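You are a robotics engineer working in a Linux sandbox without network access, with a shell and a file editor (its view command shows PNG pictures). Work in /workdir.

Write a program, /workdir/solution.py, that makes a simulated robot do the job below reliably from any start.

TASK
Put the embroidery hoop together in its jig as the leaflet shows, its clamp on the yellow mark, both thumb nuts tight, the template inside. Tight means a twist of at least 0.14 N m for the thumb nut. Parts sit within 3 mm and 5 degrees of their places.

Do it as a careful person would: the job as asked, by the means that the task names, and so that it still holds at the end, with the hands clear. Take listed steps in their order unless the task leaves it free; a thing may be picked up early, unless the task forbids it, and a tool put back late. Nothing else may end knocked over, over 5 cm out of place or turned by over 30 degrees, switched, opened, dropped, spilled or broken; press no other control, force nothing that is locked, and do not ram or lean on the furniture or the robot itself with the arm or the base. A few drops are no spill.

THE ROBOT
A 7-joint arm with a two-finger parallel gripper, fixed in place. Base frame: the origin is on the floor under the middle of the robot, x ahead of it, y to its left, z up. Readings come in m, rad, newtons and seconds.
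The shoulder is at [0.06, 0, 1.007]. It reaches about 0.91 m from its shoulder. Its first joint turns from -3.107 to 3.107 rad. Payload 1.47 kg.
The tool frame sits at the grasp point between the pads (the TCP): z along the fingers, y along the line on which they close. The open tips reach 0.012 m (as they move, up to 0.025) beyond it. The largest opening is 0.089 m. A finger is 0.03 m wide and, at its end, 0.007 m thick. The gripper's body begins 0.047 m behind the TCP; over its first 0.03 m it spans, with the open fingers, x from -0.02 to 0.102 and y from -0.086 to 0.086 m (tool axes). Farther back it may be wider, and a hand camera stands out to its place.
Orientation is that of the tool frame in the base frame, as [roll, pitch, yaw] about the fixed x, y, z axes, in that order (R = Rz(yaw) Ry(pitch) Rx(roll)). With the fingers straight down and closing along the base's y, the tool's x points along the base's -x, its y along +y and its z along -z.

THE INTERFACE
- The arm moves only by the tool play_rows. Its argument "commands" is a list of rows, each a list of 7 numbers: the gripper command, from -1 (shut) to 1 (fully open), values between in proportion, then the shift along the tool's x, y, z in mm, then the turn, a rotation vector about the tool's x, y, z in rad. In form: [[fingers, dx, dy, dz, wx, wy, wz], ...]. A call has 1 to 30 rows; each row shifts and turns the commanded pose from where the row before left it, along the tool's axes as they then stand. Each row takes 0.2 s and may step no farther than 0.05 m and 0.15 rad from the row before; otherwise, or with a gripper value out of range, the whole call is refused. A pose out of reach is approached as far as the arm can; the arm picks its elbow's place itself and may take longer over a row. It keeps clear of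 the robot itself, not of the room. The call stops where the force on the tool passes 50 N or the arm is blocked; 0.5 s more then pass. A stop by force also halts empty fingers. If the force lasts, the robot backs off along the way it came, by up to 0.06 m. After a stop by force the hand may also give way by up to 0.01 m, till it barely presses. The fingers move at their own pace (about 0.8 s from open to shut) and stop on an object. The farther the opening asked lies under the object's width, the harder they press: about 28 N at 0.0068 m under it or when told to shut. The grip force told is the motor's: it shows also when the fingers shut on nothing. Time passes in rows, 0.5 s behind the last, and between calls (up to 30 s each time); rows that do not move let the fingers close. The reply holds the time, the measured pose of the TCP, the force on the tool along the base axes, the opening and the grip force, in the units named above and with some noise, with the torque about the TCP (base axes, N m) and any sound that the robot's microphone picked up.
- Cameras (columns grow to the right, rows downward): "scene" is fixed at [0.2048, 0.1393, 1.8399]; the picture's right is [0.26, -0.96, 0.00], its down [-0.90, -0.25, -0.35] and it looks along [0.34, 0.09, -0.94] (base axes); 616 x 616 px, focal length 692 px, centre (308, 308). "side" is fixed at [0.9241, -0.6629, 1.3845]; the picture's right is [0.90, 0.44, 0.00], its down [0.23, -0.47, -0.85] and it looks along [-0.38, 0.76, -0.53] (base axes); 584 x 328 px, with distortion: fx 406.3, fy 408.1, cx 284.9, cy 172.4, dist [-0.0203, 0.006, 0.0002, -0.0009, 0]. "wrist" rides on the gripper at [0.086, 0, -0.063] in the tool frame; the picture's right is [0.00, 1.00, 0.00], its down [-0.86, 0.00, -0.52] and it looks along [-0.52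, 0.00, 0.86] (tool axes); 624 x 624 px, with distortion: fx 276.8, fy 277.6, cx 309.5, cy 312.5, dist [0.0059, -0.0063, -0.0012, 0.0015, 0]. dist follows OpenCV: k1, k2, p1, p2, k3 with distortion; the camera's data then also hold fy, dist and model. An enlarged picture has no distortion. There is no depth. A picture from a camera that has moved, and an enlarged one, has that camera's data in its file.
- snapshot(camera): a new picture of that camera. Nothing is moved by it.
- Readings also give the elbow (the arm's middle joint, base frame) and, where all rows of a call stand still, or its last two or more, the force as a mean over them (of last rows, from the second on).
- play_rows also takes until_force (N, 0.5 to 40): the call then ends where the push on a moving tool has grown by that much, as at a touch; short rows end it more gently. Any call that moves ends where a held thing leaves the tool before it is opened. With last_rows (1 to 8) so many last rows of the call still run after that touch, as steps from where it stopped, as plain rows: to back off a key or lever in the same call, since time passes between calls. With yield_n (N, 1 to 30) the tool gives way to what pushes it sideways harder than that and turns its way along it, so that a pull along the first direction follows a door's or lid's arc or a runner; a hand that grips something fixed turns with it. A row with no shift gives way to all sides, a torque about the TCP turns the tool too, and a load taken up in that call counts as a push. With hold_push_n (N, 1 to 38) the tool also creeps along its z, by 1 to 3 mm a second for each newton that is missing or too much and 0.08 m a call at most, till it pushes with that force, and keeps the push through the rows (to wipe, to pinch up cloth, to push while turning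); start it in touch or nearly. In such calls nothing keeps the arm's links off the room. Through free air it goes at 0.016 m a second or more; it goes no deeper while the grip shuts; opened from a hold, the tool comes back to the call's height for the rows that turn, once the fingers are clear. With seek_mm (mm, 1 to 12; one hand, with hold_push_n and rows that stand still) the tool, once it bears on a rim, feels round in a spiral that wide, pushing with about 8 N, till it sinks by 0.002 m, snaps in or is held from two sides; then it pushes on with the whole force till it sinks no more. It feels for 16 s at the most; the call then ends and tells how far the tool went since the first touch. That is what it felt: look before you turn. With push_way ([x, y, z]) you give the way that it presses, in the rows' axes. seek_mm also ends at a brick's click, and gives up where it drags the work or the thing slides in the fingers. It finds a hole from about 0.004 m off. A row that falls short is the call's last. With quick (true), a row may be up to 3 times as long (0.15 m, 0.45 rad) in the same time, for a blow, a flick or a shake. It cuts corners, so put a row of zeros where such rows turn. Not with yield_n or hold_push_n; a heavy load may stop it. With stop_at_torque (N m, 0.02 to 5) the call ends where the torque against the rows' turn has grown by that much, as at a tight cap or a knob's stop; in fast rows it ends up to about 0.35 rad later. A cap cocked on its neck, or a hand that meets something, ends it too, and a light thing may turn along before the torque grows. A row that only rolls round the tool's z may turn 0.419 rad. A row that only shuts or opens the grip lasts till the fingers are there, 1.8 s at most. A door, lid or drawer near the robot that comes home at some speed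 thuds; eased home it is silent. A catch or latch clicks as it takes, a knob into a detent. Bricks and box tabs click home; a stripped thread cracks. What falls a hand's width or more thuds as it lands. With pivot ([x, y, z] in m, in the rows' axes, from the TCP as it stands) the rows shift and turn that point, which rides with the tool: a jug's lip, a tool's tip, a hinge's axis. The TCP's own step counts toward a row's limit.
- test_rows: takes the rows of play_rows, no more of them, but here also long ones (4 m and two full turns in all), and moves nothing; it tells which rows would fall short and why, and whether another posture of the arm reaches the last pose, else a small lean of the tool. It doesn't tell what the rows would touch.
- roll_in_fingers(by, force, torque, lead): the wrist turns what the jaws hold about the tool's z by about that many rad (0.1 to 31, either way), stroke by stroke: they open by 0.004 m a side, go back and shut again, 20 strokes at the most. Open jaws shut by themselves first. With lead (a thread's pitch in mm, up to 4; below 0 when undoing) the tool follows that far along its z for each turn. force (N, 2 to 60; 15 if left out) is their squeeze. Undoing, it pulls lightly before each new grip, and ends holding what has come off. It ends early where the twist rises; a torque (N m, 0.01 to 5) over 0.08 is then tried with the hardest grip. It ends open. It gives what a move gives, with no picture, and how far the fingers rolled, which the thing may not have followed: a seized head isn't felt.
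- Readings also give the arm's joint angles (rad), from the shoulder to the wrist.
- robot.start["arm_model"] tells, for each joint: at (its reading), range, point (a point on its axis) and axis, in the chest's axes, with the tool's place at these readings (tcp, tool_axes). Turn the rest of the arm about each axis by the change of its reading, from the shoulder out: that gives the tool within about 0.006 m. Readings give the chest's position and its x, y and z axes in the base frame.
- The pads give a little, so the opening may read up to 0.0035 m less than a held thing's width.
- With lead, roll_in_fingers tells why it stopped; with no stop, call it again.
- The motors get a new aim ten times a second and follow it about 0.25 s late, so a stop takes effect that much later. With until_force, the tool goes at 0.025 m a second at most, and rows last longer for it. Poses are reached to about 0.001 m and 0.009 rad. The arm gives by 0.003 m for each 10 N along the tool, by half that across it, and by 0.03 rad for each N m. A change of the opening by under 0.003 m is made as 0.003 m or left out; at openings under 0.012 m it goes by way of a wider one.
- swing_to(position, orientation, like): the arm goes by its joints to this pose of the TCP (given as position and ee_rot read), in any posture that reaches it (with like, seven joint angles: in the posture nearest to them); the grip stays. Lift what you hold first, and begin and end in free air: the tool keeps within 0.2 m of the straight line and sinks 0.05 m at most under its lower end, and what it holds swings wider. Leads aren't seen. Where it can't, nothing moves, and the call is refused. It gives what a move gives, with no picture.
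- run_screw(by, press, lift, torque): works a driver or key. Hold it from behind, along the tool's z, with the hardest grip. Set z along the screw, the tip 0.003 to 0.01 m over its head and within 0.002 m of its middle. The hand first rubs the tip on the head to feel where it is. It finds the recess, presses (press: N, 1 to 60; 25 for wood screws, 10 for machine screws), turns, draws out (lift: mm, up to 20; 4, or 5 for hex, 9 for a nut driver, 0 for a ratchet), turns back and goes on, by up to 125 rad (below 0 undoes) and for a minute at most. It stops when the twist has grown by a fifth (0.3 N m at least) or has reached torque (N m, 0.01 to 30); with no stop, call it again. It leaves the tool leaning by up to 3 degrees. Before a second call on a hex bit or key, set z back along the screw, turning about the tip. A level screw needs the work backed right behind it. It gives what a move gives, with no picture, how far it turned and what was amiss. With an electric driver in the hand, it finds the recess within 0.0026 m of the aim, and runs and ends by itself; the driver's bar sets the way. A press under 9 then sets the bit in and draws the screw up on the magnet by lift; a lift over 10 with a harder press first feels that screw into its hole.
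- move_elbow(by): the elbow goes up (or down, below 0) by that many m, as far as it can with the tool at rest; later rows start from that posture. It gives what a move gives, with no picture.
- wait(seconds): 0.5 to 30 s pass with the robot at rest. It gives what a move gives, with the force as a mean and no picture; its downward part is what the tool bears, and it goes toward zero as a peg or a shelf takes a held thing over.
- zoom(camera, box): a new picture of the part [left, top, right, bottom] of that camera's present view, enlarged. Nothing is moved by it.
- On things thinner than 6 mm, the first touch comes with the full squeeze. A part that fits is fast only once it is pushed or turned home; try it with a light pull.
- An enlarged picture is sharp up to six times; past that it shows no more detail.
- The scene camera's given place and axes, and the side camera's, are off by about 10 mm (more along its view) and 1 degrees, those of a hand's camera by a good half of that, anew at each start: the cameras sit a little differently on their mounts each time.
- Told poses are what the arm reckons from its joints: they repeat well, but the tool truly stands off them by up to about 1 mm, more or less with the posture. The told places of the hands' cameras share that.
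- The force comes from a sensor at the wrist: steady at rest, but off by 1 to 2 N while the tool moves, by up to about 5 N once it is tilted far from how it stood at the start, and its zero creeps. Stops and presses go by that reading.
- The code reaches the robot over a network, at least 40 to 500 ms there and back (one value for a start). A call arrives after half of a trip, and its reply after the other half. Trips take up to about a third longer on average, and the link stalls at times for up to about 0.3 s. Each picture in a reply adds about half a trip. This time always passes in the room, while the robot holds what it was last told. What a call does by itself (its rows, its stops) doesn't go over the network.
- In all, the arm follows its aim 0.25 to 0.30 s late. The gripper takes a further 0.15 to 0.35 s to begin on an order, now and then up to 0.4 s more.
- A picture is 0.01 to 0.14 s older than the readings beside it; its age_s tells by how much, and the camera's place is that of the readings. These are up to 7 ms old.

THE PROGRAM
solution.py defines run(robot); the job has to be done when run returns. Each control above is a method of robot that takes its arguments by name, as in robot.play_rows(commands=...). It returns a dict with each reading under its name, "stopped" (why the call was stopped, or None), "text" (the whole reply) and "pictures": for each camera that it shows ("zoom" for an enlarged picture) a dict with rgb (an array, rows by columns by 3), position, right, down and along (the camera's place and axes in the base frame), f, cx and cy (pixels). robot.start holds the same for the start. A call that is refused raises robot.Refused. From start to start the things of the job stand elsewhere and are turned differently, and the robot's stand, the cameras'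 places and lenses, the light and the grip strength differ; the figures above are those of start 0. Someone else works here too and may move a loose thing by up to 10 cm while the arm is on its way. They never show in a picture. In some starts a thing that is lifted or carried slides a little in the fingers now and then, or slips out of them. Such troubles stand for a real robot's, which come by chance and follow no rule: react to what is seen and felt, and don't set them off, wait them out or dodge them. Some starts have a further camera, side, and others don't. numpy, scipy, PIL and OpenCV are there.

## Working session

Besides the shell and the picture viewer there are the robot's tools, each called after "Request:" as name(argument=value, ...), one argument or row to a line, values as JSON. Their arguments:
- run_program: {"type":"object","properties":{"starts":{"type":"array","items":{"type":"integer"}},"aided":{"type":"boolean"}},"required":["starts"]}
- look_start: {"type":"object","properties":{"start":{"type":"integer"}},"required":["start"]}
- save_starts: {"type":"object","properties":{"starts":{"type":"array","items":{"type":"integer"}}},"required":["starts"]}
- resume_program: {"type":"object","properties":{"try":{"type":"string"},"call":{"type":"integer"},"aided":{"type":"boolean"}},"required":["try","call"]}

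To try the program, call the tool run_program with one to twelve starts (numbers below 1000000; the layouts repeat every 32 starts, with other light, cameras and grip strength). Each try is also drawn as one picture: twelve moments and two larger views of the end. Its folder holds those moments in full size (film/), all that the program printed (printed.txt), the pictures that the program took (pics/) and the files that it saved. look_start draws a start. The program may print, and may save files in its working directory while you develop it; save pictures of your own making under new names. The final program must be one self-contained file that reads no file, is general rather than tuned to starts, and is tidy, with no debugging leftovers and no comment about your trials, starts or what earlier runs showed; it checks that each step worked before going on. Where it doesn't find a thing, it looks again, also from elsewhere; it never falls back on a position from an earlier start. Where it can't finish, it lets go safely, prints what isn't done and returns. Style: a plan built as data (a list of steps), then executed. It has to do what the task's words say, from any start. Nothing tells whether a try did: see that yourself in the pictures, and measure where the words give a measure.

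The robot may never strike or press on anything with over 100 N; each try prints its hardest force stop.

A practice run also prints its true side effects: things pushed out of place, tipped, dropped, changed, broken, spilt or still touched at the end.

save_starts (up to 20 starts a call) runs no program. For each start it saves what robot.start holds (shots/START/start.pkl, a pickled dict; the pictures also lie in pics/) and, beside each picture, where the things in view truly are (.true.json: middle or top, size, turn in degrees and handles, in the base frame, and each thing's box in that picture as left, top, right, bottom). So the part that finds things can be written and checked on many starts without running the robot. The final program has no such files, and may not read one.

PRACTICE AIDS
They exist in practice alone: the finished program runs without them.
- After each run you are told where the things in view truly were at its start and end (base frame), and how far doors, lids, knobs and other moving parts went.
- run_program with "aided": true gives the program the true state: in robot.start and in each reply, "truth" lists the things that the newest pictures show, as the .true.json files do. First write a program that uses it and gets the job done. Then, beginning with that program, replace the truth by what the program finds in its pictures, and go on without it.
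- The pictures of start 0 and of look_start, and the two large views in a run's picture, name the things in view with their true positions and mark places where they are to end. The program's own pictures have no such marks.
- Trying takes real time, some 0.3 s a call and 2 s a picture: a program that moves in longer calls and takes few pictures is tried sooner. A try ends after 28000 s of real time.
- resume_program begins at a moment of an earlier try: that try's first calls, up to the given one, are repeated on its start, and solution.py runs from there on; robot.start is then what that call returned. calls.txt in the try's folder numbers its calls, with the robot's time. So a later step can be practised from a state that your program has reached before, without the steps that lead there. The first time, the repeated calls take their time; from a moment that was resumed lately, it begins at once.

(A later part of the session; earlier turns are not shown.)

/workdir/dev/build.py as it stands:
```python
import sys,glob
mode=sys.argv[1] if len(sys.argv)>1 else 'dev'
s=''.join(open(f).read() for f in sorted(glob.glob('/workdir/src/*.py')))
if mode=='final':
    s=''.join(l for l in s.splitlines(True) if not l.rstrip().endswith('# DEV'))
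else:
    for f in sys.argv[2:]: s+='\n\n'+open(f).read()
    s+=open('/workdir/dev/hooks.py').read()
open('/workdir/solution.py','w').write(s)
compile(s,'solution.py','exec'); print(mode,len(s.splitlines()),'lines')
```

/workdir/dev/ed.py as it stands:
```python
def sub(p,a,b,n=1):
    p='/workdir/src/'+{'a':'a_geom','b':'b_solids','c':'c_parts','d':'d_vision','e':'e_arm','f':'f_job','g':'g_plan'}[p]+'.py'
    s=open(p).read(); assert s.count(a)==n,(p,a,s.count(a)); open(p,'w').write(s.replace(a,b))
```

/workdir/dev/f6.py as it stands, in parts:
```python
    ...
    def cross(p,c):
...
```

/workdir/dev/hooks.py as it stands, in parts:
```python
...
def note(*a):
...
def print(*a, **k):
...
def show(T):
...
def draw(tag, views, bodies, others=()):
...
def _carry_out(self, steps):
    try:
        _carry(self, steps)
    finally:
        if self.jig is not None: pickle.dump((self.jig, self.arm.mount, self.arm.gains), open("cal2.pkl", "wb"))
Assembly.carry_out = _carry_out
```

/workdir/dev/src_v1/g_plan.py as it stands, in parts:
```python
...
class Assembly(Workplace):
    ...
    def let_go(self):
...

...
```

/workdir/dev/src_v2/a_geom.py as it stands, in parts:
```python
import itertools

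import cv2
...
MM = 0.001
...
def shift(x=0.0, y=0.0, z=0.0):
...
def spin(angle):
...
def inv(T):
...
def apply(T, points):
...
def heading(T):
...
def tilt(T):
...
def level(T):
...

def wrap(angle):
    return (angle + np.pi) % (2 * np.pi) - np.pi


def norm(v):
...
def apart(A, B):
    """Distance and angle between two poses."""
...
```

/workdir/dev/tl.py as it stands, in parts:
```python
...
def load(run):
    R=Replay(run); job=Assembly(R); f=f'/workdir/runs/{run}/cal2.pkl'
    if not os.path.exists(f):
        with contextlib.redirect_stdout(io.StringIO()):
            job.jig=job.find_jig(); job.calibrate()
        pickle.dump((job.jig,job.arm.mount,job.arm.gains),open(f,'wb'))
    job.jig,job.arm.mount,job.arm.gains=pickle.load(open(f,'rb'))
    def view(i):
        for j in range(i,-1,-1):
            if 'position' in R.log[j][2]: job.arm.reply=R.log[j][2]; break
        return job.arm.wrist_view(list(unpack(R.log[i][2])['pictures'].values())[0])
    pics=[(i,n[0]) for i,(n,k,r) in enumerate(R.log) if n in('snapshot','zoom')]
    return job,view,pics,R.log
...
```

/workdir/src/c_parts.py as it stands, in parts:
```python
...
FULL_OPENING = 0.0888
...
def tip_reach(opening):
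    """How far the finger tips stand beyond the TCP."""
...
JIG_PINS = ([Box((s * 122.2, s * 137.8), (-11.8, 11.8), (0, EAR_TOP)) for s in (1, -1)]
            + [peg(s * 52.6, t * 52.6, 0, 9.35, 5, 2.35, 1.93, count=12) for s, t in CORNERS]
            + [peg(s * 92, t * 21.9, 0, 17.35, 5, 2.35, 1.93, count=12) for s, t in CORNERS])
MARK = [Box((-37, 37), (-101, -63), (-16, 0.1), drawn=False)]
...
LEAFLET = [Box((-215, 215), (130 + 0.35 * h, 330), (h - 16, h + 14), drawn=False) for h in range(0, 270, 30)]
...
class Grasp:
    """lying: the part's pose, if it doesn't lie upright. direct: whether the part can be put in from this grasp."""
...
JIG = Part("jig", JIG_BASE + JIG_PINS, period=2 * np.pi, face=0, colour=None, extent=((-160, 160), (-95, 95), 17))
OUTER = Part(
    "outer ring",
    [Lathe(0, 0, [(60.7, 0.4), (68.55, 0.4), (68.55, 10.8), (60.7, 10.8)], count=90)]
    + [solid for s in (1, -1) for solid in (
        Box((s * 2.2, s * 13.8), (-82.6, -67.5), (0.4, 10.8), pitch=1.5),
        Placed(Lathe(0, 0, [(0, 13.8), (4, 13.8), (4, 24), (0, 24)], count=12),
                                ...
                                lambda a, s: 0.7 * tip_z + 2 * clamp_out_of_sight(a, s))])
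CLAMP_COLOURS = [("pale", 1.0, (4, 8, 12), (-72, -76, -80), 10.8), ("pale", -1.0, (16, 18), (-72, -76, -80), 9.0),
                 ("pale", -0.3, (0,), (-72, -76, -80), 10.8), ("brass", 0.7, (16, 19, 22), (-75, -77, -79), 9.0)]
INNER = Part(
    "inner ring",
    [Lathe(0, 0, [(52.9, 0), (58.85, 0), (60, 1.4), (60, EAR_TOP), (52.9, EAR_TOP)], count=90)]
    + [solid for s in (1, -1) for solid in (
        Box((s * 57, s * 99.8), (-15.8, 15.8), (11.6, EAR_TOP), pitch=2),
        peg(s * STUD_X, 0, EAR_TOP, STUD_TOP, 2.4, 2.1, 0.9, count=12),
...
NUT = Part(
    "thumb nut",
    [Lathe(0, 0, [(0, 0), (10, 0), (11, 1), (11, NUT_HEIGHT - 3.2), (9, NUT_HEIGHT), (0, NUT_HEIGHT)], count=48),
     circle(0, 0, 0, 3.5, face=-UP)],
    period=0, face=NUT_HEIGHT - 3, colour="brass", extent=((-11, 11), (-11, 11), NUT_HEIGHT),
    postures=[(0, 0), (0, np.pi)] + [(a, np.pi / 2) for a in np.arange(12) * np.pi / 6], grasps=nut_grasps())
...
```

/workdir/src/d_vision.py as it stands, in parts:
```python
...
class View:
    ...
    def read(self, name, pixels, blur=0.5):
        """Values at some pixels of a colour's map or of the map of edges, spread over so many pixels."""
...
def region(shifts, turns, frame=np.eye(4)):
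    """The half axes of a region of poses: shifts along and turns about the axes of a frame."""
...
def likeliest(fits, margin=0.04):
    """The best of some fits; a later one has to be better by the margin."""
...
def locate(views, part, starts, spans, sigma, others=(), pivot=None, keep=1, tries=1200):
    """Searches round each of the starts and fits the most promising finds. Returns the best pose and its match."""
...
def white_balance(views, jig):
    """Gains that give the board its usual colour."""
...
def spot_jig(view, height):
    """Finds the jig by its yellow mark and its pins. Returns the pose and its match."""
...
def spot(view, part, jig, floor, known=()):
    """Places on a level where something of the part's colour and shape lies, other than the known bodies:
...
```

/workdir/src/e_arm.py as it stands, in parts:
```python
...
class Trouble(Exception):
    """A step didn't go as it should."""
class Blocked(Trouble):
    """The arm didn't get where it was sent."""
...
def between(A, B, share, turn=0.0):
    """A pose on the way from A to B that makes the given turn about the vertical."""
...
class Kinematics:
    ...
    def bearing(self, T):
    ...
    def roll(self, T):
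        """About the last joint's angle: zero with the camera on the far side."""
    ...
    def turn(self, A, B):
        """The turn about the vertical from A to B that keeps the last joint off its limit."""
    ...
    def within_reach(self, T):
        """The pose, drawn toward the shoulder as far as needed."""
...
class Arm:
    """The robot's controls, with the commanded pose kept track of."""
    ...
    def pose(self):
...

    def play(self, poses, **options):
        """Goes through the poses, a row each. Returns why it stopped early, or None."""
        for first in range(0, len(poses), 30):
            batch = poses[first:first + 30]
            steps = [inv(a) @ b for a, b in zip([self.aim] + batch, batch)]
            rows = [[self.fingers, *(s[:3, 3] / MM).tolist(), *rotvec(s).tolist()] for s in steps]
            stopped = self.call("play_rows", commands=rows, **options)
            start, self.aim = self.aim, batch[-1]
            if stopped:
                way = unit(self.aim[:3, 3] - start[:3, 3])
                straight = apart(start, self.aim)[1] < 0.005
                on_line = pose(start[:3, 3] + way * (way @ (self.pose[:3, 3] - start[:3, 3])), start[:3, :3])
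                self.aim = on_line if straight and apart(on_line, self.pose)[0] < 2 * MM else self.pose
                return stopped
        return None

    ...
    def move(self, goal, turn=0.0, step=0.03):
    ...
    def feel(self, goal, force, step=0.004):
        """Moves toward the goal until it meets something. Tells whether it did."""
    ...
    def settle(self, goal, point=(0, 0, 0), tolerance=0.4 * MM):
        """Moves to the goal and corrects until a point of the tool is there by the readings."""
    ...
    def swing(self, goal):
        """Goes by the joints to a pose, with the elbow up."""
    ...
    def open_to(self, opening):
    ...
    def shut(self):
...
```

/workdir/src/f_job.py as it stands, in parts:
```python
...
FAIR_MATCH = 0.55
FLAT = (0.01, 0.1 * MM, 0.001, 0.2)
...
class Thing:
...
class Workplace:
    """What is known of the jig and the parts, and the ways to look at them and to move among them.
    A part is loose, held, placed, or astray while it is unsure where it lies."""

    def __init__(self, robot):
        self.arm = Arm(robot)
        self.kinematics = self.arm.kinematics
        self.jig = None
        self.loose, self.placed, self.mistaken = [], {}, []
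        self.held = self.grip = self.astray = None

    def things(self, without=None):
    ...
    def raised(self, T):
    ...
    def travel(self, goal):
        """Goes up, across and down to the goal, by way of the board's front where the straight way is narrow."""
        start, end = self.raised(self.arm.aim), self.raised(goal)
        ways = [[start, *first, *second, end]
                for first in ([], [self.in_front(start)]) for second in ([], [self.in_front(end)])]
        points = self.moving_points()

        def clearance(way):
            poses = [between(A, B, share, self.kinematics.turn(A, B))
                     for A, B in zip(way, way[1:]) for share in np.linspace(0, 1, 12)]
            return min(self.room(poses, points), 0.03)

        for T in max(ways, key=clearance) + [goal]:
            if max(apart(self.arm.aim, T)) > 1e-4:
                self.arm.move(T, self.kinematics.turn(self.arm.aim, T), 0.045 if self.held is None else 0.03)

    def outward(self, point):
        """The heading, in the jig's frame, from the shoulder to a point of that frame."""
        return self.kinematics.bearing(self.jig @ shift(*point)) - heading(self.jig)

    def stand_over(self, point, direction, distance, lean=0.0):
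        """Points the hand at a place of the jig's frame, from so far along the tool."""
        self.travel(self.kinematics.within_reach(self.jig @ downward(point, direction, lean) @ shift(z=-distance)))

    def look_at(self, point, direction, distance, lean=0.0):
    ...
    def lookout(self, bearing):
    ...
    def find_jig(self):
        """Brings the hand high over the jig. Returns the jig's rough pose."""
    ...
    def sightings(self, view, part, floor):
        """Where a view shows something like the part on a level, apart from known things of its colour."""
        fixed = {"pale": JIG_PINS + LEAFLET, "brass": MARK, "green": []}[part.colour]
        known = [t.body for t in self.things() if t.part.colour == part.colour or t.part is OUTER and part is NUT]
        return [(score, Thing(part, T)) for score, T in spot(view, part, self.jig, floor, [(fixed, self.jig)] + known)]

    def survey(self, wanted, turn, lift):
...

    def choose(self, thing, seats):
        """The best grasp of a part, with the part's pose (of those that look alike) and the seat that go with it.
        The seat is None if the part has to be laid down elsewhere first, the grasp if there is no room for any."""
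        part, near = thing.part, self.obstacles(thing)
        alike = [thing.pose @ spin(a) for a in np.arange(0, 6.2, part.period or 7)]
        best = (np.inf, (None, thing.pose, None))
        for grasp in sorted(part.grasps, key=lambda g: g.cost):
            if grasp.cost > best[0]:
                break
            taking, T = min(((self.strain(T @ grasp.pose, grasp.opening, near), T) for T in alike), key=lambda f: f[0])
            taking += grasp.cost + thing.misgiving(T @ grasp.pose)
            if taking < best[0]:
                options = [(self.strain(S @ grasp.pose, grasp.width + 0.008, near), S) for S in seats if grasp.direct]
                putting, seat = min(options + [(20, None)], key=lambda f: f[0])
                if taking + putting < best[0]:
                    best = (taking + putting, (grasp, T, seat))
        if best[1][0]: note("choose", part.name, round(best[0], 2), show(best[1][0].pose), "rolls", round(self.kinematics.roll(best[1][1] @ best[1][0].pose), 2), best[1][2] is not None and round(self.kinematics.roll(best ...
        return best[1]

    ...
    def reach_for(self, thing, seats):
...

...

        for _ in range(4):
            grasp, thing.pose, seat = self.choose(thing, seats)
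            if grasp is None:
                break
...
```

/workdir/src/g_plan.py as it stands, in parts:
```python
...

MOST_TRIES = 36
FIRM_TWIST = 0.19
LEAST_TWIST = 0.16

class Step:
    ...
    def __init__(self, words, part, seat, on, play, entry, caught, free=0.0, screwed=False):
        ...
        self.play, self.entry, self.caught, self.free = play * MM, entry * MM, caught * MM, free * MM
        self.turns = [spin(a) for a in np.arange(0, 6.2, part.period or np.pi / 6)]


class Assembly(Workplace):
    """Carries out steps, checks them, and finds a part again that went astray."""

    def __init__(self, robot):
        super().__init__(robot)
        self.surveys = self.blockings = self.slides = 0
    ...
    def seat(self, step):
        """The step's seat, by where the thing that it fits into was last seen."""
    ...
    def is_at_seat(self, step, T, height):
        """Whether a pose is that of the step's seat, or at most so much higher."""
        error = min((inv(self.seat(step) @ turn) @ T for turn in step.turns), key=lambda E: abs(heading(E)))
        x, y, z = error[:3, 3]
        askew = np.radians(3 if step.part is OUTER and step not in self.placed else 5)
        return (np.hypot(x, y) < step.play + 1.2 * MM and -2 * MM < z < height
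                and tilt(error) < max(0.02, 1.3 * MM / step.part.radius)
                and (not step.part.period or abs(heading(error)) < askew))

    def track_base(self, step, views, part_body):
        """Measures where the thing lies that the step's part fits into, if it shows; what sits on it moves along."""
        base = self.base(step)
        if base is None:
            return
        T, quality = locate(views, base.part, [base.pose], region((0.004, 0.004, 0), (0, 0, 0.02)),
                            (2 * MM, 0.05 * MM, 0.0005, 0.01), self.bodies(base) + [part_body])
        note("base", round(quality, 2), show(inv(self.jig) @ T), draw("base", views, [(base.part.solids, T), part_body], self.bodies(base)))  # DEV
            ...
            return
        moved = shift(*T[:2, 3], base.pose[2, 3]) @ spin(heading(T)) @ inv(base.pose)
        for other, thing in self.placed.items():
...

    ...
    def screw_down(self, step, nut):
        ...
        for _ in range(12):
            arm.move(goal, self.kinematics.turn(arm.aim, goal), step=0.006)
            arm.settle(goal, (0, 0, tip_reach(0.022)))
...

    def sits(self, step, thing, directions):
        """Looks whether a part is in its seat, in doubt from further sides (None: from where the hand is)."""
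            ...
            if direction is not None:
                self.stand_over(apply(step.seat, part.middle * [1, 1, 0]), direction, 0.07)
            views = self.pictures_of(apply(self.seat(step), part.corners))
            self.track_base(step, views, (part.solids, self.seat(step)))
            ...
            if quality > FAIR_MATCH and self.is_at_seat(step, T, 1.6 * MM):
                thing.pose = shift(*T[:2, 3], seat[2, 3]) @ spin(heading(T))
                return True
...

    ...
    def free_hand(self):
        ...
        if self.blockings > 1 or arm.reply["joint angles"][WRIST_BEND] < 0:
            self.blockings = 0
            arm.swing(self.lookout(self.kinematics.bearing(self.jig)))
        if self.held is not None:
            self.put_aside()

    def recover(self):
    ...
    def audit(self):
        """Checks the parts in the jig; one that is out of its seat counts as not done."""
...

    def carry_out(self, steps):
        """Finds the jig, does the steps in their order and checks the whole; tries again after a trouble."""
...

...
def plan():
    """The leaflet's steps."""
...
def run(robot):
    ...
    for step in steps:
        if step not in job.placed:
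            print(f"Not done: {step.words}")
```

```bash
cd /workdir; cat > dev/track.py <<'E'
import sys,pickle,numpy as np
run=sys.argv[1]; names=sys.argv[2].split(','); a,b=(int(v) for v in sys.argv[3:5]) if len(sys.argv)>3 else (0,9999)
L=pickle.load(open(f'/workdir/runs/{run}/log.pkl','rb'))
last=None; print(run)
for i,(n,k,r) in enumerate(L):
    t=r.get('truth')
    if not t or not a<=i<=b: continue
    s=[(x['name'][:8],x['yaw'],x['centre']) for x in t if x['name'] in names]
    if len(s)>=len(names) and s!=last: print(' ',i,n[:4],r.get('time'),*s); last=s
E
python dev/track.py 016_start6 "hoop jig,outer ring,inner ring" 100 240;  python dev/track.py 016_start35 "hoop jig,outer ring" 210 440; sed -n '/^== the left thumb nut, tight 575/,/^== the left thumb nut, tight 700/p' runs/016_start35/log.txt | cut -c1-200
```

```text
016_start6
  100 play 169.6 ('outer ri', -90.0, [0.548, -0.16, 0.767]) ('inner ri', 90.0, [0.556, -0.159, 0.791]) ('hoop jig', -90.0, [0.553, -0.16, 0.763])
  101 play 170.5 ('outer ri', -90.0, [0.548, -0.16, 0.767]) ('inner ri', 90.0, [0.556, -0.16, 0.79]) ('hoop jig', -90.0, [0.553, -0.16, 0.763])
  102 play 173.1 ('outer ri', -90.0, [0.548, -0.16, 0.767]) ('inner ri', 90.0, [0.555, -0.16, 0.782]) ('hoop jig', -90.0, [0.553, -0.16, 0.763])
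  103 play 174.9 ('outer ri', -90.0, [0.548, -0.16, 0.767]) ('inner ri', 90.0, [0.555, -0.16, 0.777]) ('hoop jig', -90.0, [0.553, -0.16, 0.763])
  144 play 225.9 ('outer ri', -90.0, [0.549, -0.16, 0.767]) ('inner ri', 89.0, [0.557, -0.16, 0.78]) ('hoop jig', -90.0, [0.553, -0.16, 0.763])
  145 play 228.7 ('outer ri', -90.0, [0.549, -0.16, 0.767]) ('inner ri', 90.0, [0.556, -0.159, 0.778]) ('hoop jig', -90.0, [0.553, -0.16, 0.763])
  146 play 230.0 ('outer ri', -90.0, [0.549, -0.16, 0.767]) ('inner ri', 90.0, [0.556, -0.159, 0.777]) ('hoop jig', -90.0, [0.553, -0.16, 0.763])
  186 play 282.6 ('outer ri', -90.0, [0.548, -0.16, 0.767]) ('inner ri', 90.0, [0.555, -0.159, 0.777]) ('hoop jig', -90.0, [0.553, -0.16, 0.763])
  187 play 283.9 ('outer ri', -90.0, [0.548, -0.16, 0.767]) ('inner ri', 89.0, [0.555, -0.16, 0.777]) ('hoop jig', -90.0, [0.553, -0.16, 0.763])
  221 play 330.7 ('outer ri', -90.0, [0.548, -0.16, 0.767]) ('inner ri', 90.0, [0.555, -0.16, 0.777]) ('hoop jig', -90.0, [0.553, -0.16, 0.763])
  222 roll 347.0 ('outer ri', -90.0, [0.548, -0.159, 0.767]) ('inner ri', 90.0, [0.555, -0.159, 0.777]) ('hoop jig', -90.0, [0.553, -0.16, 0.763])
  225 roll 394.1 ('outer ri', -90.0, [0.548, -0.159, 0.767]) ('inner ri', 90.0, [0.556, -0.158, 0.777]) ('hoop jig', -90.0, [0.553, -0.16, 0.763])
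  226 play 396.4 ('outer ri', -90.0, [0.548, -0.159, 0.767]) ('inner ri', 90.0, [0.556, -0.159, 0.777]) ('hoop jig', -90.0, [0.553, -0.16, 0.763])
  232 swin 407.5 ('outer ri', -90.0, [0.55, -0.156, 0.767]) ('inner ri', 90.0, [0.557, -0.155, 0.777]) ('hoop jig', -90.0, [0.556, -0.158, 0.763])
016_start35
  210 zoom None ('outer ri', -89.0, [0.548, -0.209, 0.767]) ('hoop jig', -90.0, [0.553, -0.21, 0.763])
  220 roll 323.4 ('outer ri', -90.0, [0.548, -0.208, 0.767]) ('hoop jig', -90.0, [0.553, -0.21, 0.763])
  236 roll 428.0 ('outer ri', -90.0, [0.548, -0.209, 0.767]) ('hoop jig', -90.0, [0.553, -0.21, 0.763])
  247 roll 494.2 ('outer ri', -90.0, [0.547, -0.21, 0.767]) ('hoop jig', -90.0, [0.553, -0.21, 0.763])
  419 swin 824.9 ('outer ri', -103.0, [0.547, -0.207, 0.767]) ('hoop jig', -90.0, [0.553, -0.21, 0.763])
== the left thumb nut, tight 575.5
choose thumb nut 23.87 [-0.0 17.5 -14.4 | 24.7 -24.7 87.5] rolls -0.54 False
measure thumb nut 0.95 [-63.3 -126.1 -5.1 | 8.7 -123.1 -123.1] [0.95, 0.96] #318 err 2 tilt 90/90 ov47
measure thumb nut 0.98 [-63.3 -125.9 -5.1 | 9.1 -122.9 -122.9] [0.98, 0.98] #323 err 2 tilt 90/90 ov48
shut thumb nut 0.0221 28.2 [2.6, 1.7, 0.0] [-0.0 0.5 -0.5 | 0.3 -0.1 0.0]
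grip thumb nut [0.97] change [-0.3 0.5 0.2 | 0.1 1.6 0.1] w 0.0221 ov49
measure thumb nut 0.96 [-74.4 -159.2 -5.1 | 28.1 -111.5 -111.5] [0.96, 0.95] #345 err 1 tilt 90/90 ov50
== the left thumb nut, tight 628.9
choose thumb nut 22.61 [-0.0 20.0 16.6 | 83.8 -83.8 58.6] rolls -0.84 False
measure thumb nut 0.98 [-75.5 -159.4 -5.1 | 27.5 -111.8 -111.9] [0.98, 0.98] #350 err 1 tilt 90/90 ov51
measure thumb nut 0.97 [-75.0 -159.5 -5.2 | 28.6 -111.1 -111.1] [0.97, 0.97] #355 err 1 tilt 90/90 ov52
shut thumb nut 0.0221 27.9 [-1.0, 0.4, 0.3] [0.3 0.2 0.3 | -0.1 -0.1 0.2]
grip thumb nut [0.95] change [-0.1 -0.2 -0.0 | -0.1 -0.6 -0.4] w 0.0221 ov53
measure thumb nut 0.96 [-87.5 -155.0 -15.9 | 0.0 0.0 120.1] [0.96, 0.95] #379 err 1 tilt 0/0 ov54
== the left thumb nut, tight 700.3
```

```bash
cd /workdir
grep -n "self\.jig\|job\.jig" src/*.py | grep -v "# DEV" | cut -c1-170
```

```text
src/f_job.py:48:        self.jig = None
src/f_job.py:56:        return [(JIG.solids, self.jig)] + [t.body for t in self.things(without)]
src/f_job.py:59:        return self.bodies(without) + [(BOARD + ARM_REST, self.jig)]
src/f_job.py:74:        return gaps(swept, [(LEAFLET + BESIDE_BOARD, self.jig)]).min()
src/f_job.py:77:        return max(0.0, self.jig[2, 3] + CARRY_HEIGHT - apply(T, self.moving_points())[:, 2].min())
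src/f_job.py:83:        x, y, z = apply(inv(self.jig), T[:3, 3])
src/f_job.py:84:        drawn = apply(self.jig, (np.clip(x, -0.2, 0.3), min(y, -0.05), z))
src/f_job.py:112:        return self.kinematics.bearing(self.jig @ shift(*point)) - heading(self.jig)
src/f_job.py:116:        self.travel(self.kinematics.within_reach(self.jig @ downward(point, direction, lean) @ shift(z=-distance)))
src/f_job.py:155:            jig, quality = spot_jig(view, self.jig[2, 3])
src/f_job.py:168:        self.jig, self.arm.mount = level(jig), mount
src/f_job.py:169:        self.arm.gains = white_balance(views, self.jig)
src/f_job.py:177:        return [(score, Thing(part, T)) for score, T in spot(view, part, self.jig, floor, [(fixed, self.jig)] + known)]
src/f_job.py:213:            height = self.jig[2, 3] + floor
src/f_job.py:242:        x, y, _ = apply(inv(self.jig), point)
src/f_job.py:257:        starts += [part.resting(level(thing.pose), thing.middle, self.jig[2, 3] + floor) for floor in (-0.008, 0.015)]
src/f_job.py:437:        places = [self.jig @ part.resting(spin(turn) @ tipped, (x, y), BOARD_Z)
src/f_job.py:443:            free = gaps(points, self.bodies() + [(ARM_REST, self.jig)]).min()
src/f_job.py:444:            if free < 0.01 or apply(inv(self.jig), points)[:, 1].min() < -0.265:
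src/f_job.py:450:        on_rest = part is ARM and abs((inv(self.jig) @ thing.home)[2, 3] - REST_Z) < 0.6 * MM
src/f_job.py:457:        under_fingers = apply(inv(self.jig) @ place, finger_points(arm.opening))[:, 2].min() - BOARD_Z
src/g_plan.py:35:            return self.jig @ step.seat
src/g_plan.py:36:        return (pose(base.pose[:3, 3], self.jig[:3, :3]) if base.part is OUTER else base.pose) @ step.seat
src/g_plan.py:100:        tips = apply(self.jig @ step.seat, (0, 0, 6.5 * MM))
src/g_plan.py:101:        return downward(tips, heading(self.jig) + np.pi / 2) @ shift(z=-tip_reach(0.022))
src/g_plan.py:188:            arm.swing(self.lookout(self.kinematics.bearing(self.jig)))
src/g_plan.py:204:            if not found or norm(thing.middle - self.jig[:3, 3]) < 0.15:
src/g_plan.py:220:        there = np.array([apply(self.jig @ step.seat, step.part.middle) for step in self.placed])
src/g_plan.py:254:                    self.jig = self.find_jig()
src/g_plan.py:272:        for move in (self.free_hand, lambda: self.travel(self.lookout(self.kinematics.bearing(self.jig)))):
src/g_plan.py:297:    if job.jig is not None:
```

```bash
cd /workdir; python - <<'E'
import sys,re; sys.path.insert(0,'dev')
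from ed import sub
p='/workdir/src/f_job.py'; s=open(p).read()
s=s.replace('self.jig','self.board'); open(p,'w').write(s)
sub('f','''    A part is loose, held, placed, or astray while it is unsure where it lies."""''','''    A part is loose, held, placed, or astray while it is unsure where it lies.
    The board's frame is that of the jig where it first stood."""''')
sub('f','        self.board = None\n','        self.board = self.jig = None\n')
sub('f','return [(JIG.solids, self.board)] + [t.body','return [(JIG.solids, self.jig)] + [t.body')
sub('f','"""The heading, in the jig\'s frame, from','"""The heading, in the board\'s frame, from')
sub('f','a place of the jig\'s frame, from','a place of the board\'s frame, from')
sub('f','''        self.board, self.arm.mount = level(jig), mount
        self.arm.gains = white_balance(views, self.board)
''','''        self.board = self.jig = level(jig)
        self.arm.mount, self.arm.gains = mount, white_balance(views, self.jig)

    def track_jig(self, views, others):
        """Measures the jig again, for it stands loose on the board; what is in it moves along."""
        T, quality = locate(views, JIG, [self.jig], region((0.006, 0.006, 0), (0, 0, 0.04)), FLAT, others)
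        if quality < FAIR_MATCH:
            T, quality = likeliest([(T, quality), spot_jig(views[0], self.jig[2, 3])], 0.1)
        moved = slide_between(self.jig, T)
        corners = apply(self.jig, INNER.corners)
        note("jig again", round(quality, 2), show(inv(self.board) @ T), draw("jig", views, [(JIG.solids, T)], others))  # DEV
        if quality > FAIR_MATCH and np.linalg.norm(apply(moved, corners) - corners, axis=1).max() > 1.2 * MM:
            self.jig = moved @ self.jig
            for thing in self.placed.values():
                thing.pose = moved @ thing.pose
''')
sub('f','''        fixed = {"pale": JIG_PINS + LEAFLET, "brass": MARK, "green": []}[part.colour]
        known = [t.body for t in self.things() if t.part.colour == part.colour or t.part is OUTER and part is NUT]
        return [(score, Thing(part, T)) for score, T in spot(view, part, self.board, floor, [(fixed, self.board)] + known)]
''','''        known = {"pale": [(JIG_PINS, self.jig), (LEAFLET, self.board)], "brass": [(MARK, self.jig)]}.get(part.colour, [])
        known += [t.body for t in self.things() if t.part.colour == part.colour or t.part is OUTER and part is NUT]
        return [(score, Thing(part, T)) for score, T in spot(view, part, self.board, floor, known)]
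''')
sub('f','''        for T in max(ways, key=clearance) + [goal]:
            if max(apart(self.arm.aim, T)) > 1e-4:
                self.arm.move(T, self.kinematics.turn(self.arm.aim, T), 0.045 if self.held is None else 0.03)
''','''        for T in max(ways, key=clearance) + [goal]:
            if max(apart(self.arm.aim, T)) > 1e-4:
                self.arm.move(T, 0.0 if T is start else self.arm.turn_to(T), 0.045 if self.held is None else 0.03)
''')
sub('a','''def wrap(angle):''','''def slide_between(A, B):
    """The level motion that brings one pose over another."""
    return shift(*B[:2, 3], A[2, 3]) @ spin(heading(B)) @ inv(level(A))


def wrap(angle):''')
sub('e','''    def play(self, poses, **options):''','''    def turn_to(self, goal):
        """The turn about the vertical to the goal, by how the last joint truly stands."""
        laps = round((self.reply["joint angles"][-1] - self.kinematics.roll(self.aim)) / (2 * np.pi))
        return self.kinematics.turn(self.aim, goal) + 2 * np.pi * laps

    def play(self, poses, **options):''')
sub('g','arm.move(goal, self.kinematics.turn(arm.aim, goal), step=0.006)','arm.move(goal, arm.turn_to(goal), step=0.006)')
sub('g','''        """Measures where the thing lies that the step's part fits into, if it shows; what sits on it moves along."""
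        base = self.base(step)
        if base is None:
            return
''','''        """Measures where the thing lies that the step's part fits into, if it shows; what sits on it moves along."""
        base = self.base(step)
        if base is None:
            self.track_jig(views, [t.body for t in self.things() if t.part is not step.part] + [part_body])
            return
''')
sub('g','moved = shift(*T[:2, 3], base.pose[2, 3]) @ spin(heading(T)) @ inv(base.pose)','moved = slide_between(base.pose, T)')
sub('g','thing.pose = shift(*T[:2, 3], seat[2, 3]) @ spin(heading(T))','thing.pose = slide_between(seat, T) @ seat')
sub('g','''                self.stand_over(apply(step.seat, part.middle * [1, 1, 0]), direction, 0.07)
''','''                self.stand_over(apply(inv(self.board) @ self.seat(step), part.middle * [1, 1, 0]), direction, 0.07)
''')
sub('g','''            self.blockings = 0
            arm.swing(self.lookout(self.kinematics.bearing(self.jig)))
''','''            self.blockings = 0
            with contextlib.suppress(Blocked):
                arm.move(self.kinematics.within_reach(shift(z=0.12) @ self.raised(arm.aim)))
            arm.swing(self.lookout(self.kinematics.bearing(self.board)))
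''')
sub('a','import itertools\n','import contextlib\nimport itertools\n')
sub('g','''                    self.jig = self.find_jig()
''','''                    self.board = self.jig = self.find_jig()
''')
E
grep -n "def audit" -A48 src/g_plan.py | head -5
```

```text
210:    def audit(self):
211-        """Checks the parts in the jig; one that is out of its seat counts as not done."""
212-        for step, thing in reversed(list(self.placed.items())):
213-            self.arm.open_to(FULL_OPENING)
214-            self.stand_over((0, 0, 0), np.pi / 2, 0.09)
```

```bash
cd /workdir; python - <<'E'
import sys,re; sys.path.insert(0,'dev')
from ed import sub
p='/workdir/src/g_plan.py'; s=open(p).read()
a=s.index('    def audit(self):'); b=s.index('    def carry_out(self')
s=s[:a]+'''    def audit(self):
        """Checks the jig and the parts in it; one that is out of its seat counts as not done."""
        self.arm.open_to(FULL_OPENING)
        view = self.look_at(apply(inv(self.board) @ self.jig, (0, -0.02, 0)), np.pi / 2, 0.13)
        self.track_jig([view], [t.body for t in self.things()])
        for step, thing in reversed(list(self.placed.items())):
            self.stand_over(apply(inv(self.board), self.jig[:3, 3]), np.pi / 2, 0.09)
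            if not self.sits(step, thing, (None, 0.4, 2.7)):
                self.astray = self.placed.pop(step)
                raise Trouble(f"the {step.part.name} is out of its seat")

    def true_up(self):
        """Turns the outer ring back if its clamp has left the mark, or slides the finished hoop
        by its inner ring if that brings its parts nearer their places. Tells whether it did."""
        rings = {thing.part: thing for thing in self.placed.values()}
        here = np.array([thing.middle for thing in self.placed.values()])
        there = np.array([apply(self.jig @ step.seat, step.part.middle) for step in self.placed])
        levers = (here - here.mean(0)) * [1, 1, 0]
        angle = np.cross(levers, there - here)[:, 2].sum() / (levers ** 2).sum()
        slide = shift(*there.mean(0)[:2]) @ spin(angle) @ shift(*-here.mean(0)[:2])
        before, after = (np.linalg.norm((points - there)[:, :2], axis=1).max() for points in (here, apply(slide, here)))
        note("true up", round(before / MM, 1), round(after / MM, 1), show(inv(self.jig) @ slide @ self.jig), show(inv(self.jig) @ rings[OUTER].pose))  # DEV
        if self.slides == MOST_SLIDES:
            return False
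        if abs(heading(inv(self.jig) @ rings[OUTER].pose)) > np.radians(3):
            self.slide_ring(rings[OUTER], CLAMP_GRASPS, slide_between(rings[OUTER].pose, self.jig), [rings[OUTER]])
        elif before > max(1.8 * MM, after + 0.6 * MM):
            self.slide_ring(rings[INNER], INNER.grasps, slide, self.placed.values())
        else:
            return False
        return True

    def slide_ring(self, ring, grasps, slide, moving):
        """Takes a ring where it lies in the jig and slides it, and with it the given things."""
        arm = self.arm
        self.slides += 1
        grasp, T, _ = self.choose(ring, [ring.pose], grasps)
        if grasp is None:
            return
        goal, tips = T @ grasp.pose, (0, 0, tip_reach(grasp.width))
        self.travel(self.raised(goal))
        arm.open_to(grasp.opening)
        if not arm.feel(goal, 5):
            arm.settle(goal, tips)
            arm.shut()
            note("slide", ring.part.name, arm.opening, arm.reply["contact_force"])  # DEV
            rows = 1 + int(abs(heading(slide)) / 0.04)
            if not arm.play([between(T, slide @ T, (k + 1) / rows) @ grasp.pose for k in range(rows)]):
                arm.settle(slide @ goal, tips)
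                for thing in moving:
                    thing.pose = slide @ thing.pose
        self.let_go()

    def is_done(self, step):
        """Whether the step's part was last seen within 3 mm and 5 degrees of its place in the jig."""
        if step not in self.placed:
            return False
        error, middle = self.off_seat(step, self.jig @ step.seat, self.placed[step].pose), step.part.middle
        return norm(apply(error, middle) - middle) < 3 * MM and abs(heading(error)) < np.radians(5)

'''+s[b:]
open(p,'w').write(s)
sub('g','''        error, middle = self.off_seat(step, self.jig @ step.seat, self.placed[step].pose), step.part.middle
''','''        error, middle = step.error(self.jig @ step.seat, self.placed[step].pose), step.part.middle
''')
sub('g','''        self.turns = [spin(a) for a in np.arange(0, 6.2, part.period or np.pi / 6)]
''','''        self.turns = [spin(a) for a in np.arange(0, 6.2, part.period or np.pi / 6)]

    def error(self, seat, T):
        """A pose of the part as seen from a seat, without a turn that makes no difference."""
        error = inv(seat) @ T
        period = self.part.period
        return error @ spin(-(round(heading(error) / period) * period if period else heading(error)))
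''')
sub('g','''        error = min((inv(self.seat(step) @ turn) @ T for turn in step.turns), key=lambda E: abs(heading(E)))
        x, y, z = error[:3, 3]
        askew = np.radians(3 if step.part is OUTER and step not in self.placed else 5)
        return (np.hypot(x, y) < step.play + 1.2 * MM and -2 * MM < z < height
                and tilt(error) < max(0.02, 1.3 * MM / step.part.radius)
                and (not step.part.period or abs(heading(error)) < askew))
''','''        error = step.error(self.seat(step), T)
        x, y, z = error[:3, 3]
        askew = 6 if step.part is not OUTER else 30 if step in self.placed else 3
        return (np.hypot(x, y) < step.play + 1.2 * MM and -2 * MM < z < height
                and tilt(error) < max(0.02, 1.3 * MM / step.part.radius) and abs(heading(error)) < np.radians(askew))
''')
sub('g','MOST_TRIES = 36\n','MOST_TRIES = 36\nMOST_SLIDES = 4\n')
sub('g','        if step not in job.placed:\n','        if not job.is_done(step):\n')
sub('f','def choose(self, thing, seats):','def choose(self, thing, seats, grasps):')
sub('f','sorted(part.grasps, key=lambda g: g.cost)','sorted(grasps, key=lambda g: g.cost)')
sub('f','self.choose(thing, seats)','self.choose(thing, seats, thing.part.grasps)')
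sub('c','''CLAMP_COLOURS = [''','''CLAMP_GRASPS = [Grasp(0, -84, 2.0, closing, 48, lean) for closing in (0, np.pi) for lean in (0, 0.2, -0.2)]
CLAMP_COLOURS = [''')
E
python dev/build.py dev; cat dev/torture.py; cat dev/replay.py
```

```text
dev 1994 lines
# ---- practice only: let parts go on their way, skip the screwing
MOST_TRIES = 90
BUDGET = {"outer ring": 0, "inner ring": 0, "hoop arm": 0, "thumb nut": 2, "template": 3}
_RNG, _DONE, _TRIES = [None], {}, {}
_put_in0, _play0, _sits0, _do0 = Assembly.put_in, Arm.play, Assembly.sits, Assembly.do
def _put_in(self, step, turn):
    if _RNG[0] is None: _RNG[0] = np.random.default_rng(int(abs(self.jig[0, 3]) * 1e7))
    rng = _RNG[0]
    if _DONE.get(step, 0) < BUDGET[step.part.name]:
        _DONE[step] = _DONE.get(step, 0) + 1
        goal = self.raised(shift(*rng.uniform(-0.025, 0.025, 2)) @ self.seat(step) @ turn @ inv(self.grip))
        self.arm.drop = (goal[:3, 3], rng.uniform(0.0, 0.15))
        self.travel(goal)
        self.arm.drop = (goal[:3, 3], 9)
        self.arm.play([self.arm.aim])
    return _put_in0(self, step, turn)
def _play(self, poses, **options):
    drop = getattr(self, "drop", None)
    near = [] if drop is None else [k for k, T in enumerate(poses) if norm((T[:3, 3] - drop[0])[:2]) < drop[1]]
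    if not near: return _play0(self, poses, **options)
    self.drop, k = None, near[0]
    if k > 24:
        _play0(self, poses[:k - 10]); poses, k = poses[k - 10:], 10
    batch = poses[:k + 3]; batch += [batch[-1]] * 3
    steps = [inv(a) @ b for a, b in zip([self.aim] + batch, batch)]
    wide = float(np.clip((self.opening + 0.02 - 0.0447) / 0.0441, -1, 1))
    rows = [[self.fingers if j < k - 1 else wide, *(s[:3, 3] / MM).tolist(), *rotvec(s).tolist()] for j, s in enumerate(steps)]
    note("-- released")
    self.call("play_rows", commands=rows)
    raise Trouble("released, not felt")
def _screw_down(self, step, nut):
    if self.held is not None:
        nut.pose, self.held = self.arm.pose @ self.grip, None
        self.arm.screw(3.0, FIRM_TWIST)
def _sits(self, step, thing, directions):
    if step.screwed:
        thing.pose = shift(z=0.004) @ self.seat(step); return True
    return _sits0(self, step, thing, directions)
def _do(self, step, wanted):
    _TRIES[step] = _TRIES.get(step, 0) + 1
    if _TRIES[step] > 5 + 3 * BUDGET[step.part.name]: raise RuntimeError("stuck")
    return _do0(self, step, wanted)
Assembly.put_in, Arm.play, Assembly.screw_down, Assembly.sits, Assembly.do = _put_in, _play, _screw_down, _sits, _do
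_true_up0 = Assembly.true_up
def _true_up(self):
    if not _DONE.get("slid"):
        _DONE["slid"] = 1
        self.slide_hoop(self.jig @ shift(0.003, 0.0005) @ inv(self.jig))
        return True
    return _true_up0(self)
Assembly.true_up = _true_up
"""replay(run): runs solution.py's run() on logged replies, collecting the (tag, views, bodies, others) of each draw()."""
import pickle,sys,os,io,contextlib,numpy as np,cv2
def unpack(r):
    r=dict(r); r['pictures']={k:dict(p,rgb=cv2.imdecode(p['rgb'],1)) for k,p in r.get('pictures',{}).items()}; return r
class Done(BaseException): pass
class Replay:
    class Refused(Exception): pass
    def __init__(s,run):
        s.log=pickle.load(open(f'/workdir/runs/{run}/log.pkl','rb')); s.i=0; s.start=unpack(s.log[0][2])
    def __getattr__(s,name):
        def call(**k):
            s.i+=1
            if s.i>=len(s.log) or s.log[s.i][0]!=name: raise Done(f'diverged at {s.i}: {name}')
            return unpack(s.log[s.i][2])
        return call
def views_of(run,G,mount=None):
    """all wrist views of a run with the given mount: {call index: View}"""
    R=Replay(run); a=G['Arm'](R); out={}
    if mount is not None: a.mount=mount
    for i,(n,k,r) in enumerate(R.log):
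        if 'position' in r: a.reply=r
        if n in('snapshot','zoom') and k['camera']=='wrist':
            out[i]=a.wrist_view(list(unpack(r)['pictures'].values())[0])
    return a,out
def calibrated(run,G):
    R=Replay(run); job=G['Assembly'](R)
    with contextlib.redirect_stdout(io.StringIO()):
        job.find_jig(); job.calibrate()
    a,V=views_of(run,G,job.arm.mount)
    return job,V
```

```bash
cd /workdir; sed -i 's/    job.jig,job.arm.mount,job.arm.gains=pickle.load(open(f,.rb.))/&; job.board=job.jig/; s/job.jig=job.find_jig()/job.board=job.jig=job.find_jig()/' dev/tl.py; sed -i 's/pickle.dump((self.jig, self.arm.mount/pickle.dump((self.board, self.arm.mount/' dev/hooks.py; python dev/build.py dev
cat > dev/w1.py <<'E'
exec(open('/workdir/dev/tl.py').read())
DRAW=False
for run in ['016_start8','016_start12','016_start41','015_start14','016_start6']:
    job,view,pics,log=load(run)
    steps=plan(); J=job.jig
    snaps=[i for i,n in pics if n=='s']
    sel=snaps[-7:] if run!='016_start6' else [i for i in snaps if 238<i<272]
    for i in sel:
        v=view(i)
        others=[(s.part.solids,J@s.seat) for s in steps]
        t=time.time()
        T,q=locate([v],JIG,[J],region((0.006,0.006,0),(0,0,0.04)),FLAT,others)
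        T2,q2=spot_jig(v,J[2,3])
        print(run,i,show(inv(J)@v.tool)[:22],round(q,2),show(inv(J)@T),round(q2,2),T2 is not None and show(inv(J)@T2),round(time.time()-t,1))
E
python dev/w1.py
```

```text
dev 1994 lines
016_start8 498 [0.1 -0.1 90.3 | 127.1 0.86 [0.4 0.2 -0.1 | 0.0 -0.0 -0.1] 0.0 False 0.4
016_start8 502 [0.1 -0.1 90.3 | 127.1 0.86 [0.3 0.2 -0.0 | 0.0 -0.0 -0.1] 0.0 False 0.3
016_start8 506 [0.1 -0.1 90.3 | 127.1 0.86 [0.4 0.2 -0.0 | 0.0 -0.0 -0.1] 0.0 False 0.3
016_start8 510 [0.1 -0.1 90.3 | 127.1 0.85 [0.4 0.2 -0.0 | 0.0 -0.0 -0.1] 0.0 False 0.3
016_start8 514 [0.1 -0.1 90.3 | 127.1 0.87 [0.3 0.2 -0.0 | 0.0 -0.0 -0.1] 0.0 False 0.3
016_start8 518 [0.1 -0.1 90.3 | 127.1 0.87 [0.4 0.2 -0.0 | 0.0 -0.0 -0.1] 0.0 False 0.3
016_start8 522 [0.1 -0.1 90.3 | 127.1 0.87 [0.4 0.2 -0.0 | 0.0 -0.0 -0.1] 0.0 False 0.3
016_start12 407 [1.0 -0.2 90.2 | -126. 0.85 [0.1 0.0 0.1 | 0.0 0.0 -0.0] 0.0 False 0.3
016_start12 411 [1.0 -0.2 90.3 | -126. 0.86 [0.2 -0.0 0.1 | 0.0 0.0 0.0] 0.0 False 0.3
016_start12 415 [1.0 -0.2 90.3 | -126. 0.86 [0.2 -0.0 0.1 | 0.0 0.0 -0.0] 0.0 False 0.4
016_start12 419 [1.0 -0.2 90.3 | -126. 0.86 [0.1 -0.0 0.1 | 0.0 0.0 -0.0] 0.0 False 0.4
016_start12 423 [1.0 -0.2 90.3 | -126. 0.85 [0.1 -0.0 0.1 | 0.0 0.0 -0.0] 0.0 False 0.3
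016_start12 427 [1.0 -0.2 90.3 | -126. 0.86 [0.2 -0.0 0.1 | 0.0 0.0 -0.0] 0.0 False 0.3
016_start12 431 [1.0 -0.2 90.3 | -126. 0.85 [0.1 -0.0 0.1 | 0.0 0.0 -0.0] 0.0 False 0.3
016_start41 384 [-0.4 0.6 90.8 | -127. 0.83 [0.1 -0.1 0.0 | 0.0 0.0 -0.0] 0.0 False 0.3
016_start41 388 [-0.4 0.6 90.8 | -127. 0.84 [0.0 -0.0 0.0 | 0.0 0.0 -0.0] 0.0 False 0.3
016_start41 392 [-0.4 0.6 90.8 | -127. 0.84 [0.0 -0.0 0.0 | 0.0 0.0 -0.0] 0.0 False 0.3
016_start41 396 [-0.4 0.6 90.8 | -127. 0.85 [0.0 -0.0 0.0 | 0.0 0.0 -0.0] 0.0 False 0.3
016_start41 400 [-0.4 0.6 90.8 | -127. 0.85 [0.0 -0.0 0.0 | 0.0 0.0 -0.0] 0.0 False 0.3
016_start41 404 [-0.4 0.6 90.8 | -127. 0.84 [0.0 -0.0 0.0 | 0.0 0.0 -0.0] 0.0 False 0.3
016_start41 408 [-0.4 0.6 90.8 | -127. 0.85 [0.0 -0.0 0.0 | 0.0 0.0 -0.0] 0.0 False 0.3
015_start14 362 [-0.2 0.1 90.4 | 127.3 0.86 [-0.1 0.1 0.1 | 0.0 0.0 -0.0] 0.0 False 0.3
015_start14 366 [-0.2 0.1 90.4 | 127.3 0.87 [-0.1 0.1 0.1 | 0.0 0.0 -0.0] 0.0 False 0.3
015_start14 370 [-0.2 0.1 90.4 | 127.3 0.87 [-0.1 0.1 0.1 | 0.0 0.0 -0.0] 0.0 False 0.3
015_start14 374 [-0.2 0.1 90.4 | 127.3 0.86 [-0.1 0.1 0.1 | 0.0 0.0 -0.0] 0.0 False 0.3
015_start14 378 [-0.2 0.1 90.4 | 127.3 0.87 [-0.1 0.1 0.1 | 0.0 0.0 -0.0] 0.0 False 0.3
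015_start14 382 [-0.2 0.1 90.4 | 127.3 0.88 [-0.1 0.1 0.1 | 0.0 0.0 -0.0] 0.0 False 0.3
015_start14 386 [-0.2 0.1 90.4 | 127.3 0.88 [-0.1 0.1 0.0 | 0.0 0.0 -0.0] 0.0 False 0.3
016_start6 239 [31.0 4.8 129.5 | 9.6  0.84 [-2.0 3.0 -0.0 | 0.0 -0.0 -0.1] 0.0 False 0.4
016_start6 244 [0.1 -0.1 90.5 | 127.1 0.84 [-2.0 2.8 0.1 | 0.0 0.0 -0.2] 0.0 False 0.3
016_start6 248 [0.1 -0.1 90.5 | 127.1 0.83 [-2.0 2.8 0.1 | 0.0 0.0 -0.2] 0.0 False 0.3
016_start6 252 [0.1 -0.1 90.5 | 127.1 0.85 [-2.0 2.8 0.1 | 0.0 0.0 -0.2] 0.0 False 0.3
016_start6 256 [0.1 -0.1 90.5 | 127.1 0.82 [-2.0 2.8 0.1 | 0.0 0.0 -0.2] 0.0 False 0.3
016_start6 260 [0.1 -7.7 70.5 | 176.3 0.89 [-2.0 2.5 -0.1 | 0.0 -0.0 -0.1] 0.0 False 0.3
016_start6 264 [-0.1 -6.9 70.8 | 39.5 0.84 [-2.0 3.0 -0.0 | -0.0 0.0 -0.1] 0.24 [89.9 -82.5 9.8 | 0.0 0.4 171.9] 1.0
016_start6 269 [-39.8 18.2 129.8 | 49 0.82 [-2.0 2.8 -0.0 | 0.0 0.0 -0.1] 0.0 False 0.4
```

```bash
cd /workdir; cat > dev/moved.py <<'E'
import sys,pickle,numpy as np,glob,os
for f in sorted(glob.glob('/workdir/runs/01*/log.pkl')):
    L=pickle.load(open(f,'rb')); known={}; out=[]
    for i,(n,k,r) in enumerate(L):
        for x in r.get('truth') or []:
            if 'centre' not in x: continue
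            c=np.array(x['centre']); ks=known.setdefault(x['name'],[])
            cap=2 if x['name'] in('hoop arm','thumb nut') else 1
            j=min(range(len(ks)),key=lambda j:np.linalg.norm(ks[j][0]-c)) if ks else None
            if j is None or (len(ks)<cap and np.linalg.norm(ks[j][0]-c)>0.015): ks.append([c,x['yaw'],True]); continue
            d=np.linalg.norm(ks[j][0]-c)
            if d>0.006 and ks[j][2] and abs(ks[j][0][2]-c[2])<0.004: out.append(f"{x['name']}@{i} {d*1000:.0f}mm turn {x['yaw']-ks[j][1]:.0f}")
            if d>0.006: ks[j][2]=False
            ks[j][0],ks[j][1]=c,x['yaw']
    if any(r.get('truth') for n,k,r in L): print(f.split('/')[-2],out)
E
python dev/moved.py
```

```text
011_start0 []Traceback (most recent call last):
  File "/workdir/dev/moved.py", line 10, in <module>
    if j is None or (len(ks)<cap and np.linalg.norm(ks[j][0]-c)>0.015): ks.append([c,x['yaw'],True]); continue
                                                                                     ~^^^^^^^
KeyError: 'yaw'
```

```bash
cd /workdir; sed -i "s/if 'centre' not in x: continue/if 'centre' not in x or 'yaw' not in x: continue/" dev/moved.py; python dev/moved.py
```

```text
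011_start0 []
011_start7 []
012_start10 []
012_start3 []
013_start5 []
013_start9 []
014_start15 []
014_start2 []
015_start1 []
015_start13 ['thumb nut@329 53mm turn -2']
015_start14 []
015_start4 []
016_start11 []
016_start12 []
016_start35 []
016_start41 []
016_start6 []
016_start8 []
```

```bash
cd /workdir; cat > dev/w1.py <<'E'
exec(open('/workdir/dev/tl.py').read())
DRAW=False
rng=np.random.default_rng(0)
for span in (0.012,0.02,0.03):
  res=[]
  for run in ['016_start8','016_start12','016_start41','015_start14']:
    job,view,pics,log=load(run)
    steps=plan(); J=job.jig
    snaps=[i for i,n in pics if n=='s']
    for i in [snaps[-1],snaps[12],snaps[13]]:
        v=view(i)
        for k in range(3):
            J0=J@shift(*rng.uniform(-span,span,2)*0.9*(k>0))@spin(rng.uniform(-1,1)*4*span*(k>0))
            others=[(s.part.solids,J0@s.seat) for s in (steps if i==snaps[-1] else steps[:1])]
            T,q=locate([v],JIG,[J0],region((span,span,0),(0,0,5*span)),FLAT,others)
            res.append((round(q,2),round(apart(T,J)[0]/MM,1)))
  print(span,res)
E
python dev/w1.py
```

```text
0.012 [(0.87, 0.4), (0.67, 0.4), (0.82, 0.4), (0.87, 0.5), (0.86, 0.5), (0.89, 0.5), (0.9, 0.3), (0.87, 0.3), (0.89, 0.2), (0.85, 0.2), (0.81, 0.2), (0.83, 0.2), (0.86, 1.5), (0.85, 1.5), (0.87, 1.5), (0.0, 0.0), (0.0, 11.5), (0.0, 9.9), (0.84, 0.1), (0.75, 0.1), (0.73, 0.1), (0.83, 0.2), (0.8, 0.2), (0.85, 0.2), (0.91, 0.0), (0.91, 0.1), (0.88, 0.1), (0.87, 0.1), (0.77, 0.1), (0.72, 0.1), (0.79, 0.3), (0.8, 0.3), (0.81, 0.3), (0.89, 0.3), (0.87, 0.3), (0.89, 0.3)]
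0.02 [(0.87, 0.4), (0.65, 0.4), (0.73, 0.4), (0.87, 0.5), (0.86, 0.5), (0.85, 0.5), (0.9, 0.3), (0.88, 0.3), (0.89, 0.2), (0.85, 0.2), (0.72, 0.2), (0.53, 0.2), (0.86, 1.5), (0.88, 1.5), (0.86, 1.6), (0.0, 0.0), (0.0, 20.9), (0.0, 16.4), (0.84, 0.1), (0.71, 0.1), (0.73, 0.1), (0.83, 0.2), (0.82, 0.2), (0.82, 0.2), (0.91, 0.0), (0.9, 0.0), (0.87, 0.0), (0.87, 0.1), (0.66, 0.1), (0.63, 0.1), (0.79, 0.3), (0.8, 0.3), (0.79, 0.3), (0.89, 0.3), (0.87, 0.3), (0.77, 0.3)]
0.03 [(0.87, 0.4), (0.49, 0.4), (0.69, 0.4), (0.87, 0.5), (0.87, 0.5), (0.87, 0.5), (0.9, 0.3), (0.83, 0.3), (0.79, 0.3), (0.85, 0.2), (0.45, 0.1), (0.74, 0.2), (0.86, 1.5), (0.85, 1.4), (0.87, 1.4), (0.0, 0.0), (0.0, 8.7), (0.0, 21.5), (0.85, 0.1), (0.54, 0.1), (0.61, 0.0), (0.83, 0.2), (0.85, 0.2), (0.85, 0.2), (0.91, 0.0), (0.85, 0.0), (0.9, 0.1), (0.88, 0.1), (0.58, 0.1), (0.65, 0.2), (0.79, 0.3), (0.73, 0.3), (0.79, 0.3), (0.89, 0.3), (0.8, 0.3), (0.78, 0.3)]
```

```bash
cd /workdir; python - <<'E'
import sys; sys.path.insert(0,'dev')
from ed import sub
sub('f','region((0.006, 0.006, 0), (0, 0, 0.04)), FLAT, others)','region((0.02, 0.02, 0), (0, 0, 0.1)), FLAT, others)')
E
sed -i 's/self.slide_hoop(self.jig @ shift(0.003, 0.0005) @ inv(self.jig))/self.slide_ring(next(t for t in self.placed.values() if t.part is INNER), INNER.grasps, self.jig @ shift(0.003, 0.0005) @ inv(self.jig), self.placed.values())/' dev/torture.py
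cat > dev/torture2.py <<'E'
# ---- practice only: turn the outer ring, interrupt the screwing
_DONE = {}
_true_up0, _screw0 = Assembly.true_up, Arm.screw
def _true_up(self):
    if not _DONE.get("slid"):
        _DONE["slid"] = 1
        ring = next(t for t in self.placed.values() if t.part is OUTER)
        sign = 1 if self.jig[1, 3] < -0.19 else -1
        note("-- turning the ring")
        self.slide_ring(ring, CLAMP_GRASPS, ring.pose @ spin(sign * 0.28) @ inv(ring.pose), [])
        return True
    return _true_up0(self)
def _screw(self, angle, twist):
    r = _screw0(self, angle, twist)
    _DONE["n"] = _DONE.get("n", 0) + 1
    if _DONE["n"] == 8:
        _JOB[0].blockings = 1
        raise Blocked("-- pretended")
    return r
_JOB = [None]
_init0 = Assembly.__init__
def _init(self, robot):
    _init0(self, robot); _JOB[0] = self
Assembly.true_up, Arm.screw, Assembly.__init__ = _true_up, _screw, _init
E
python dev/build.py dev dev/torture2.py
```

```text
dev 2020 lines
```

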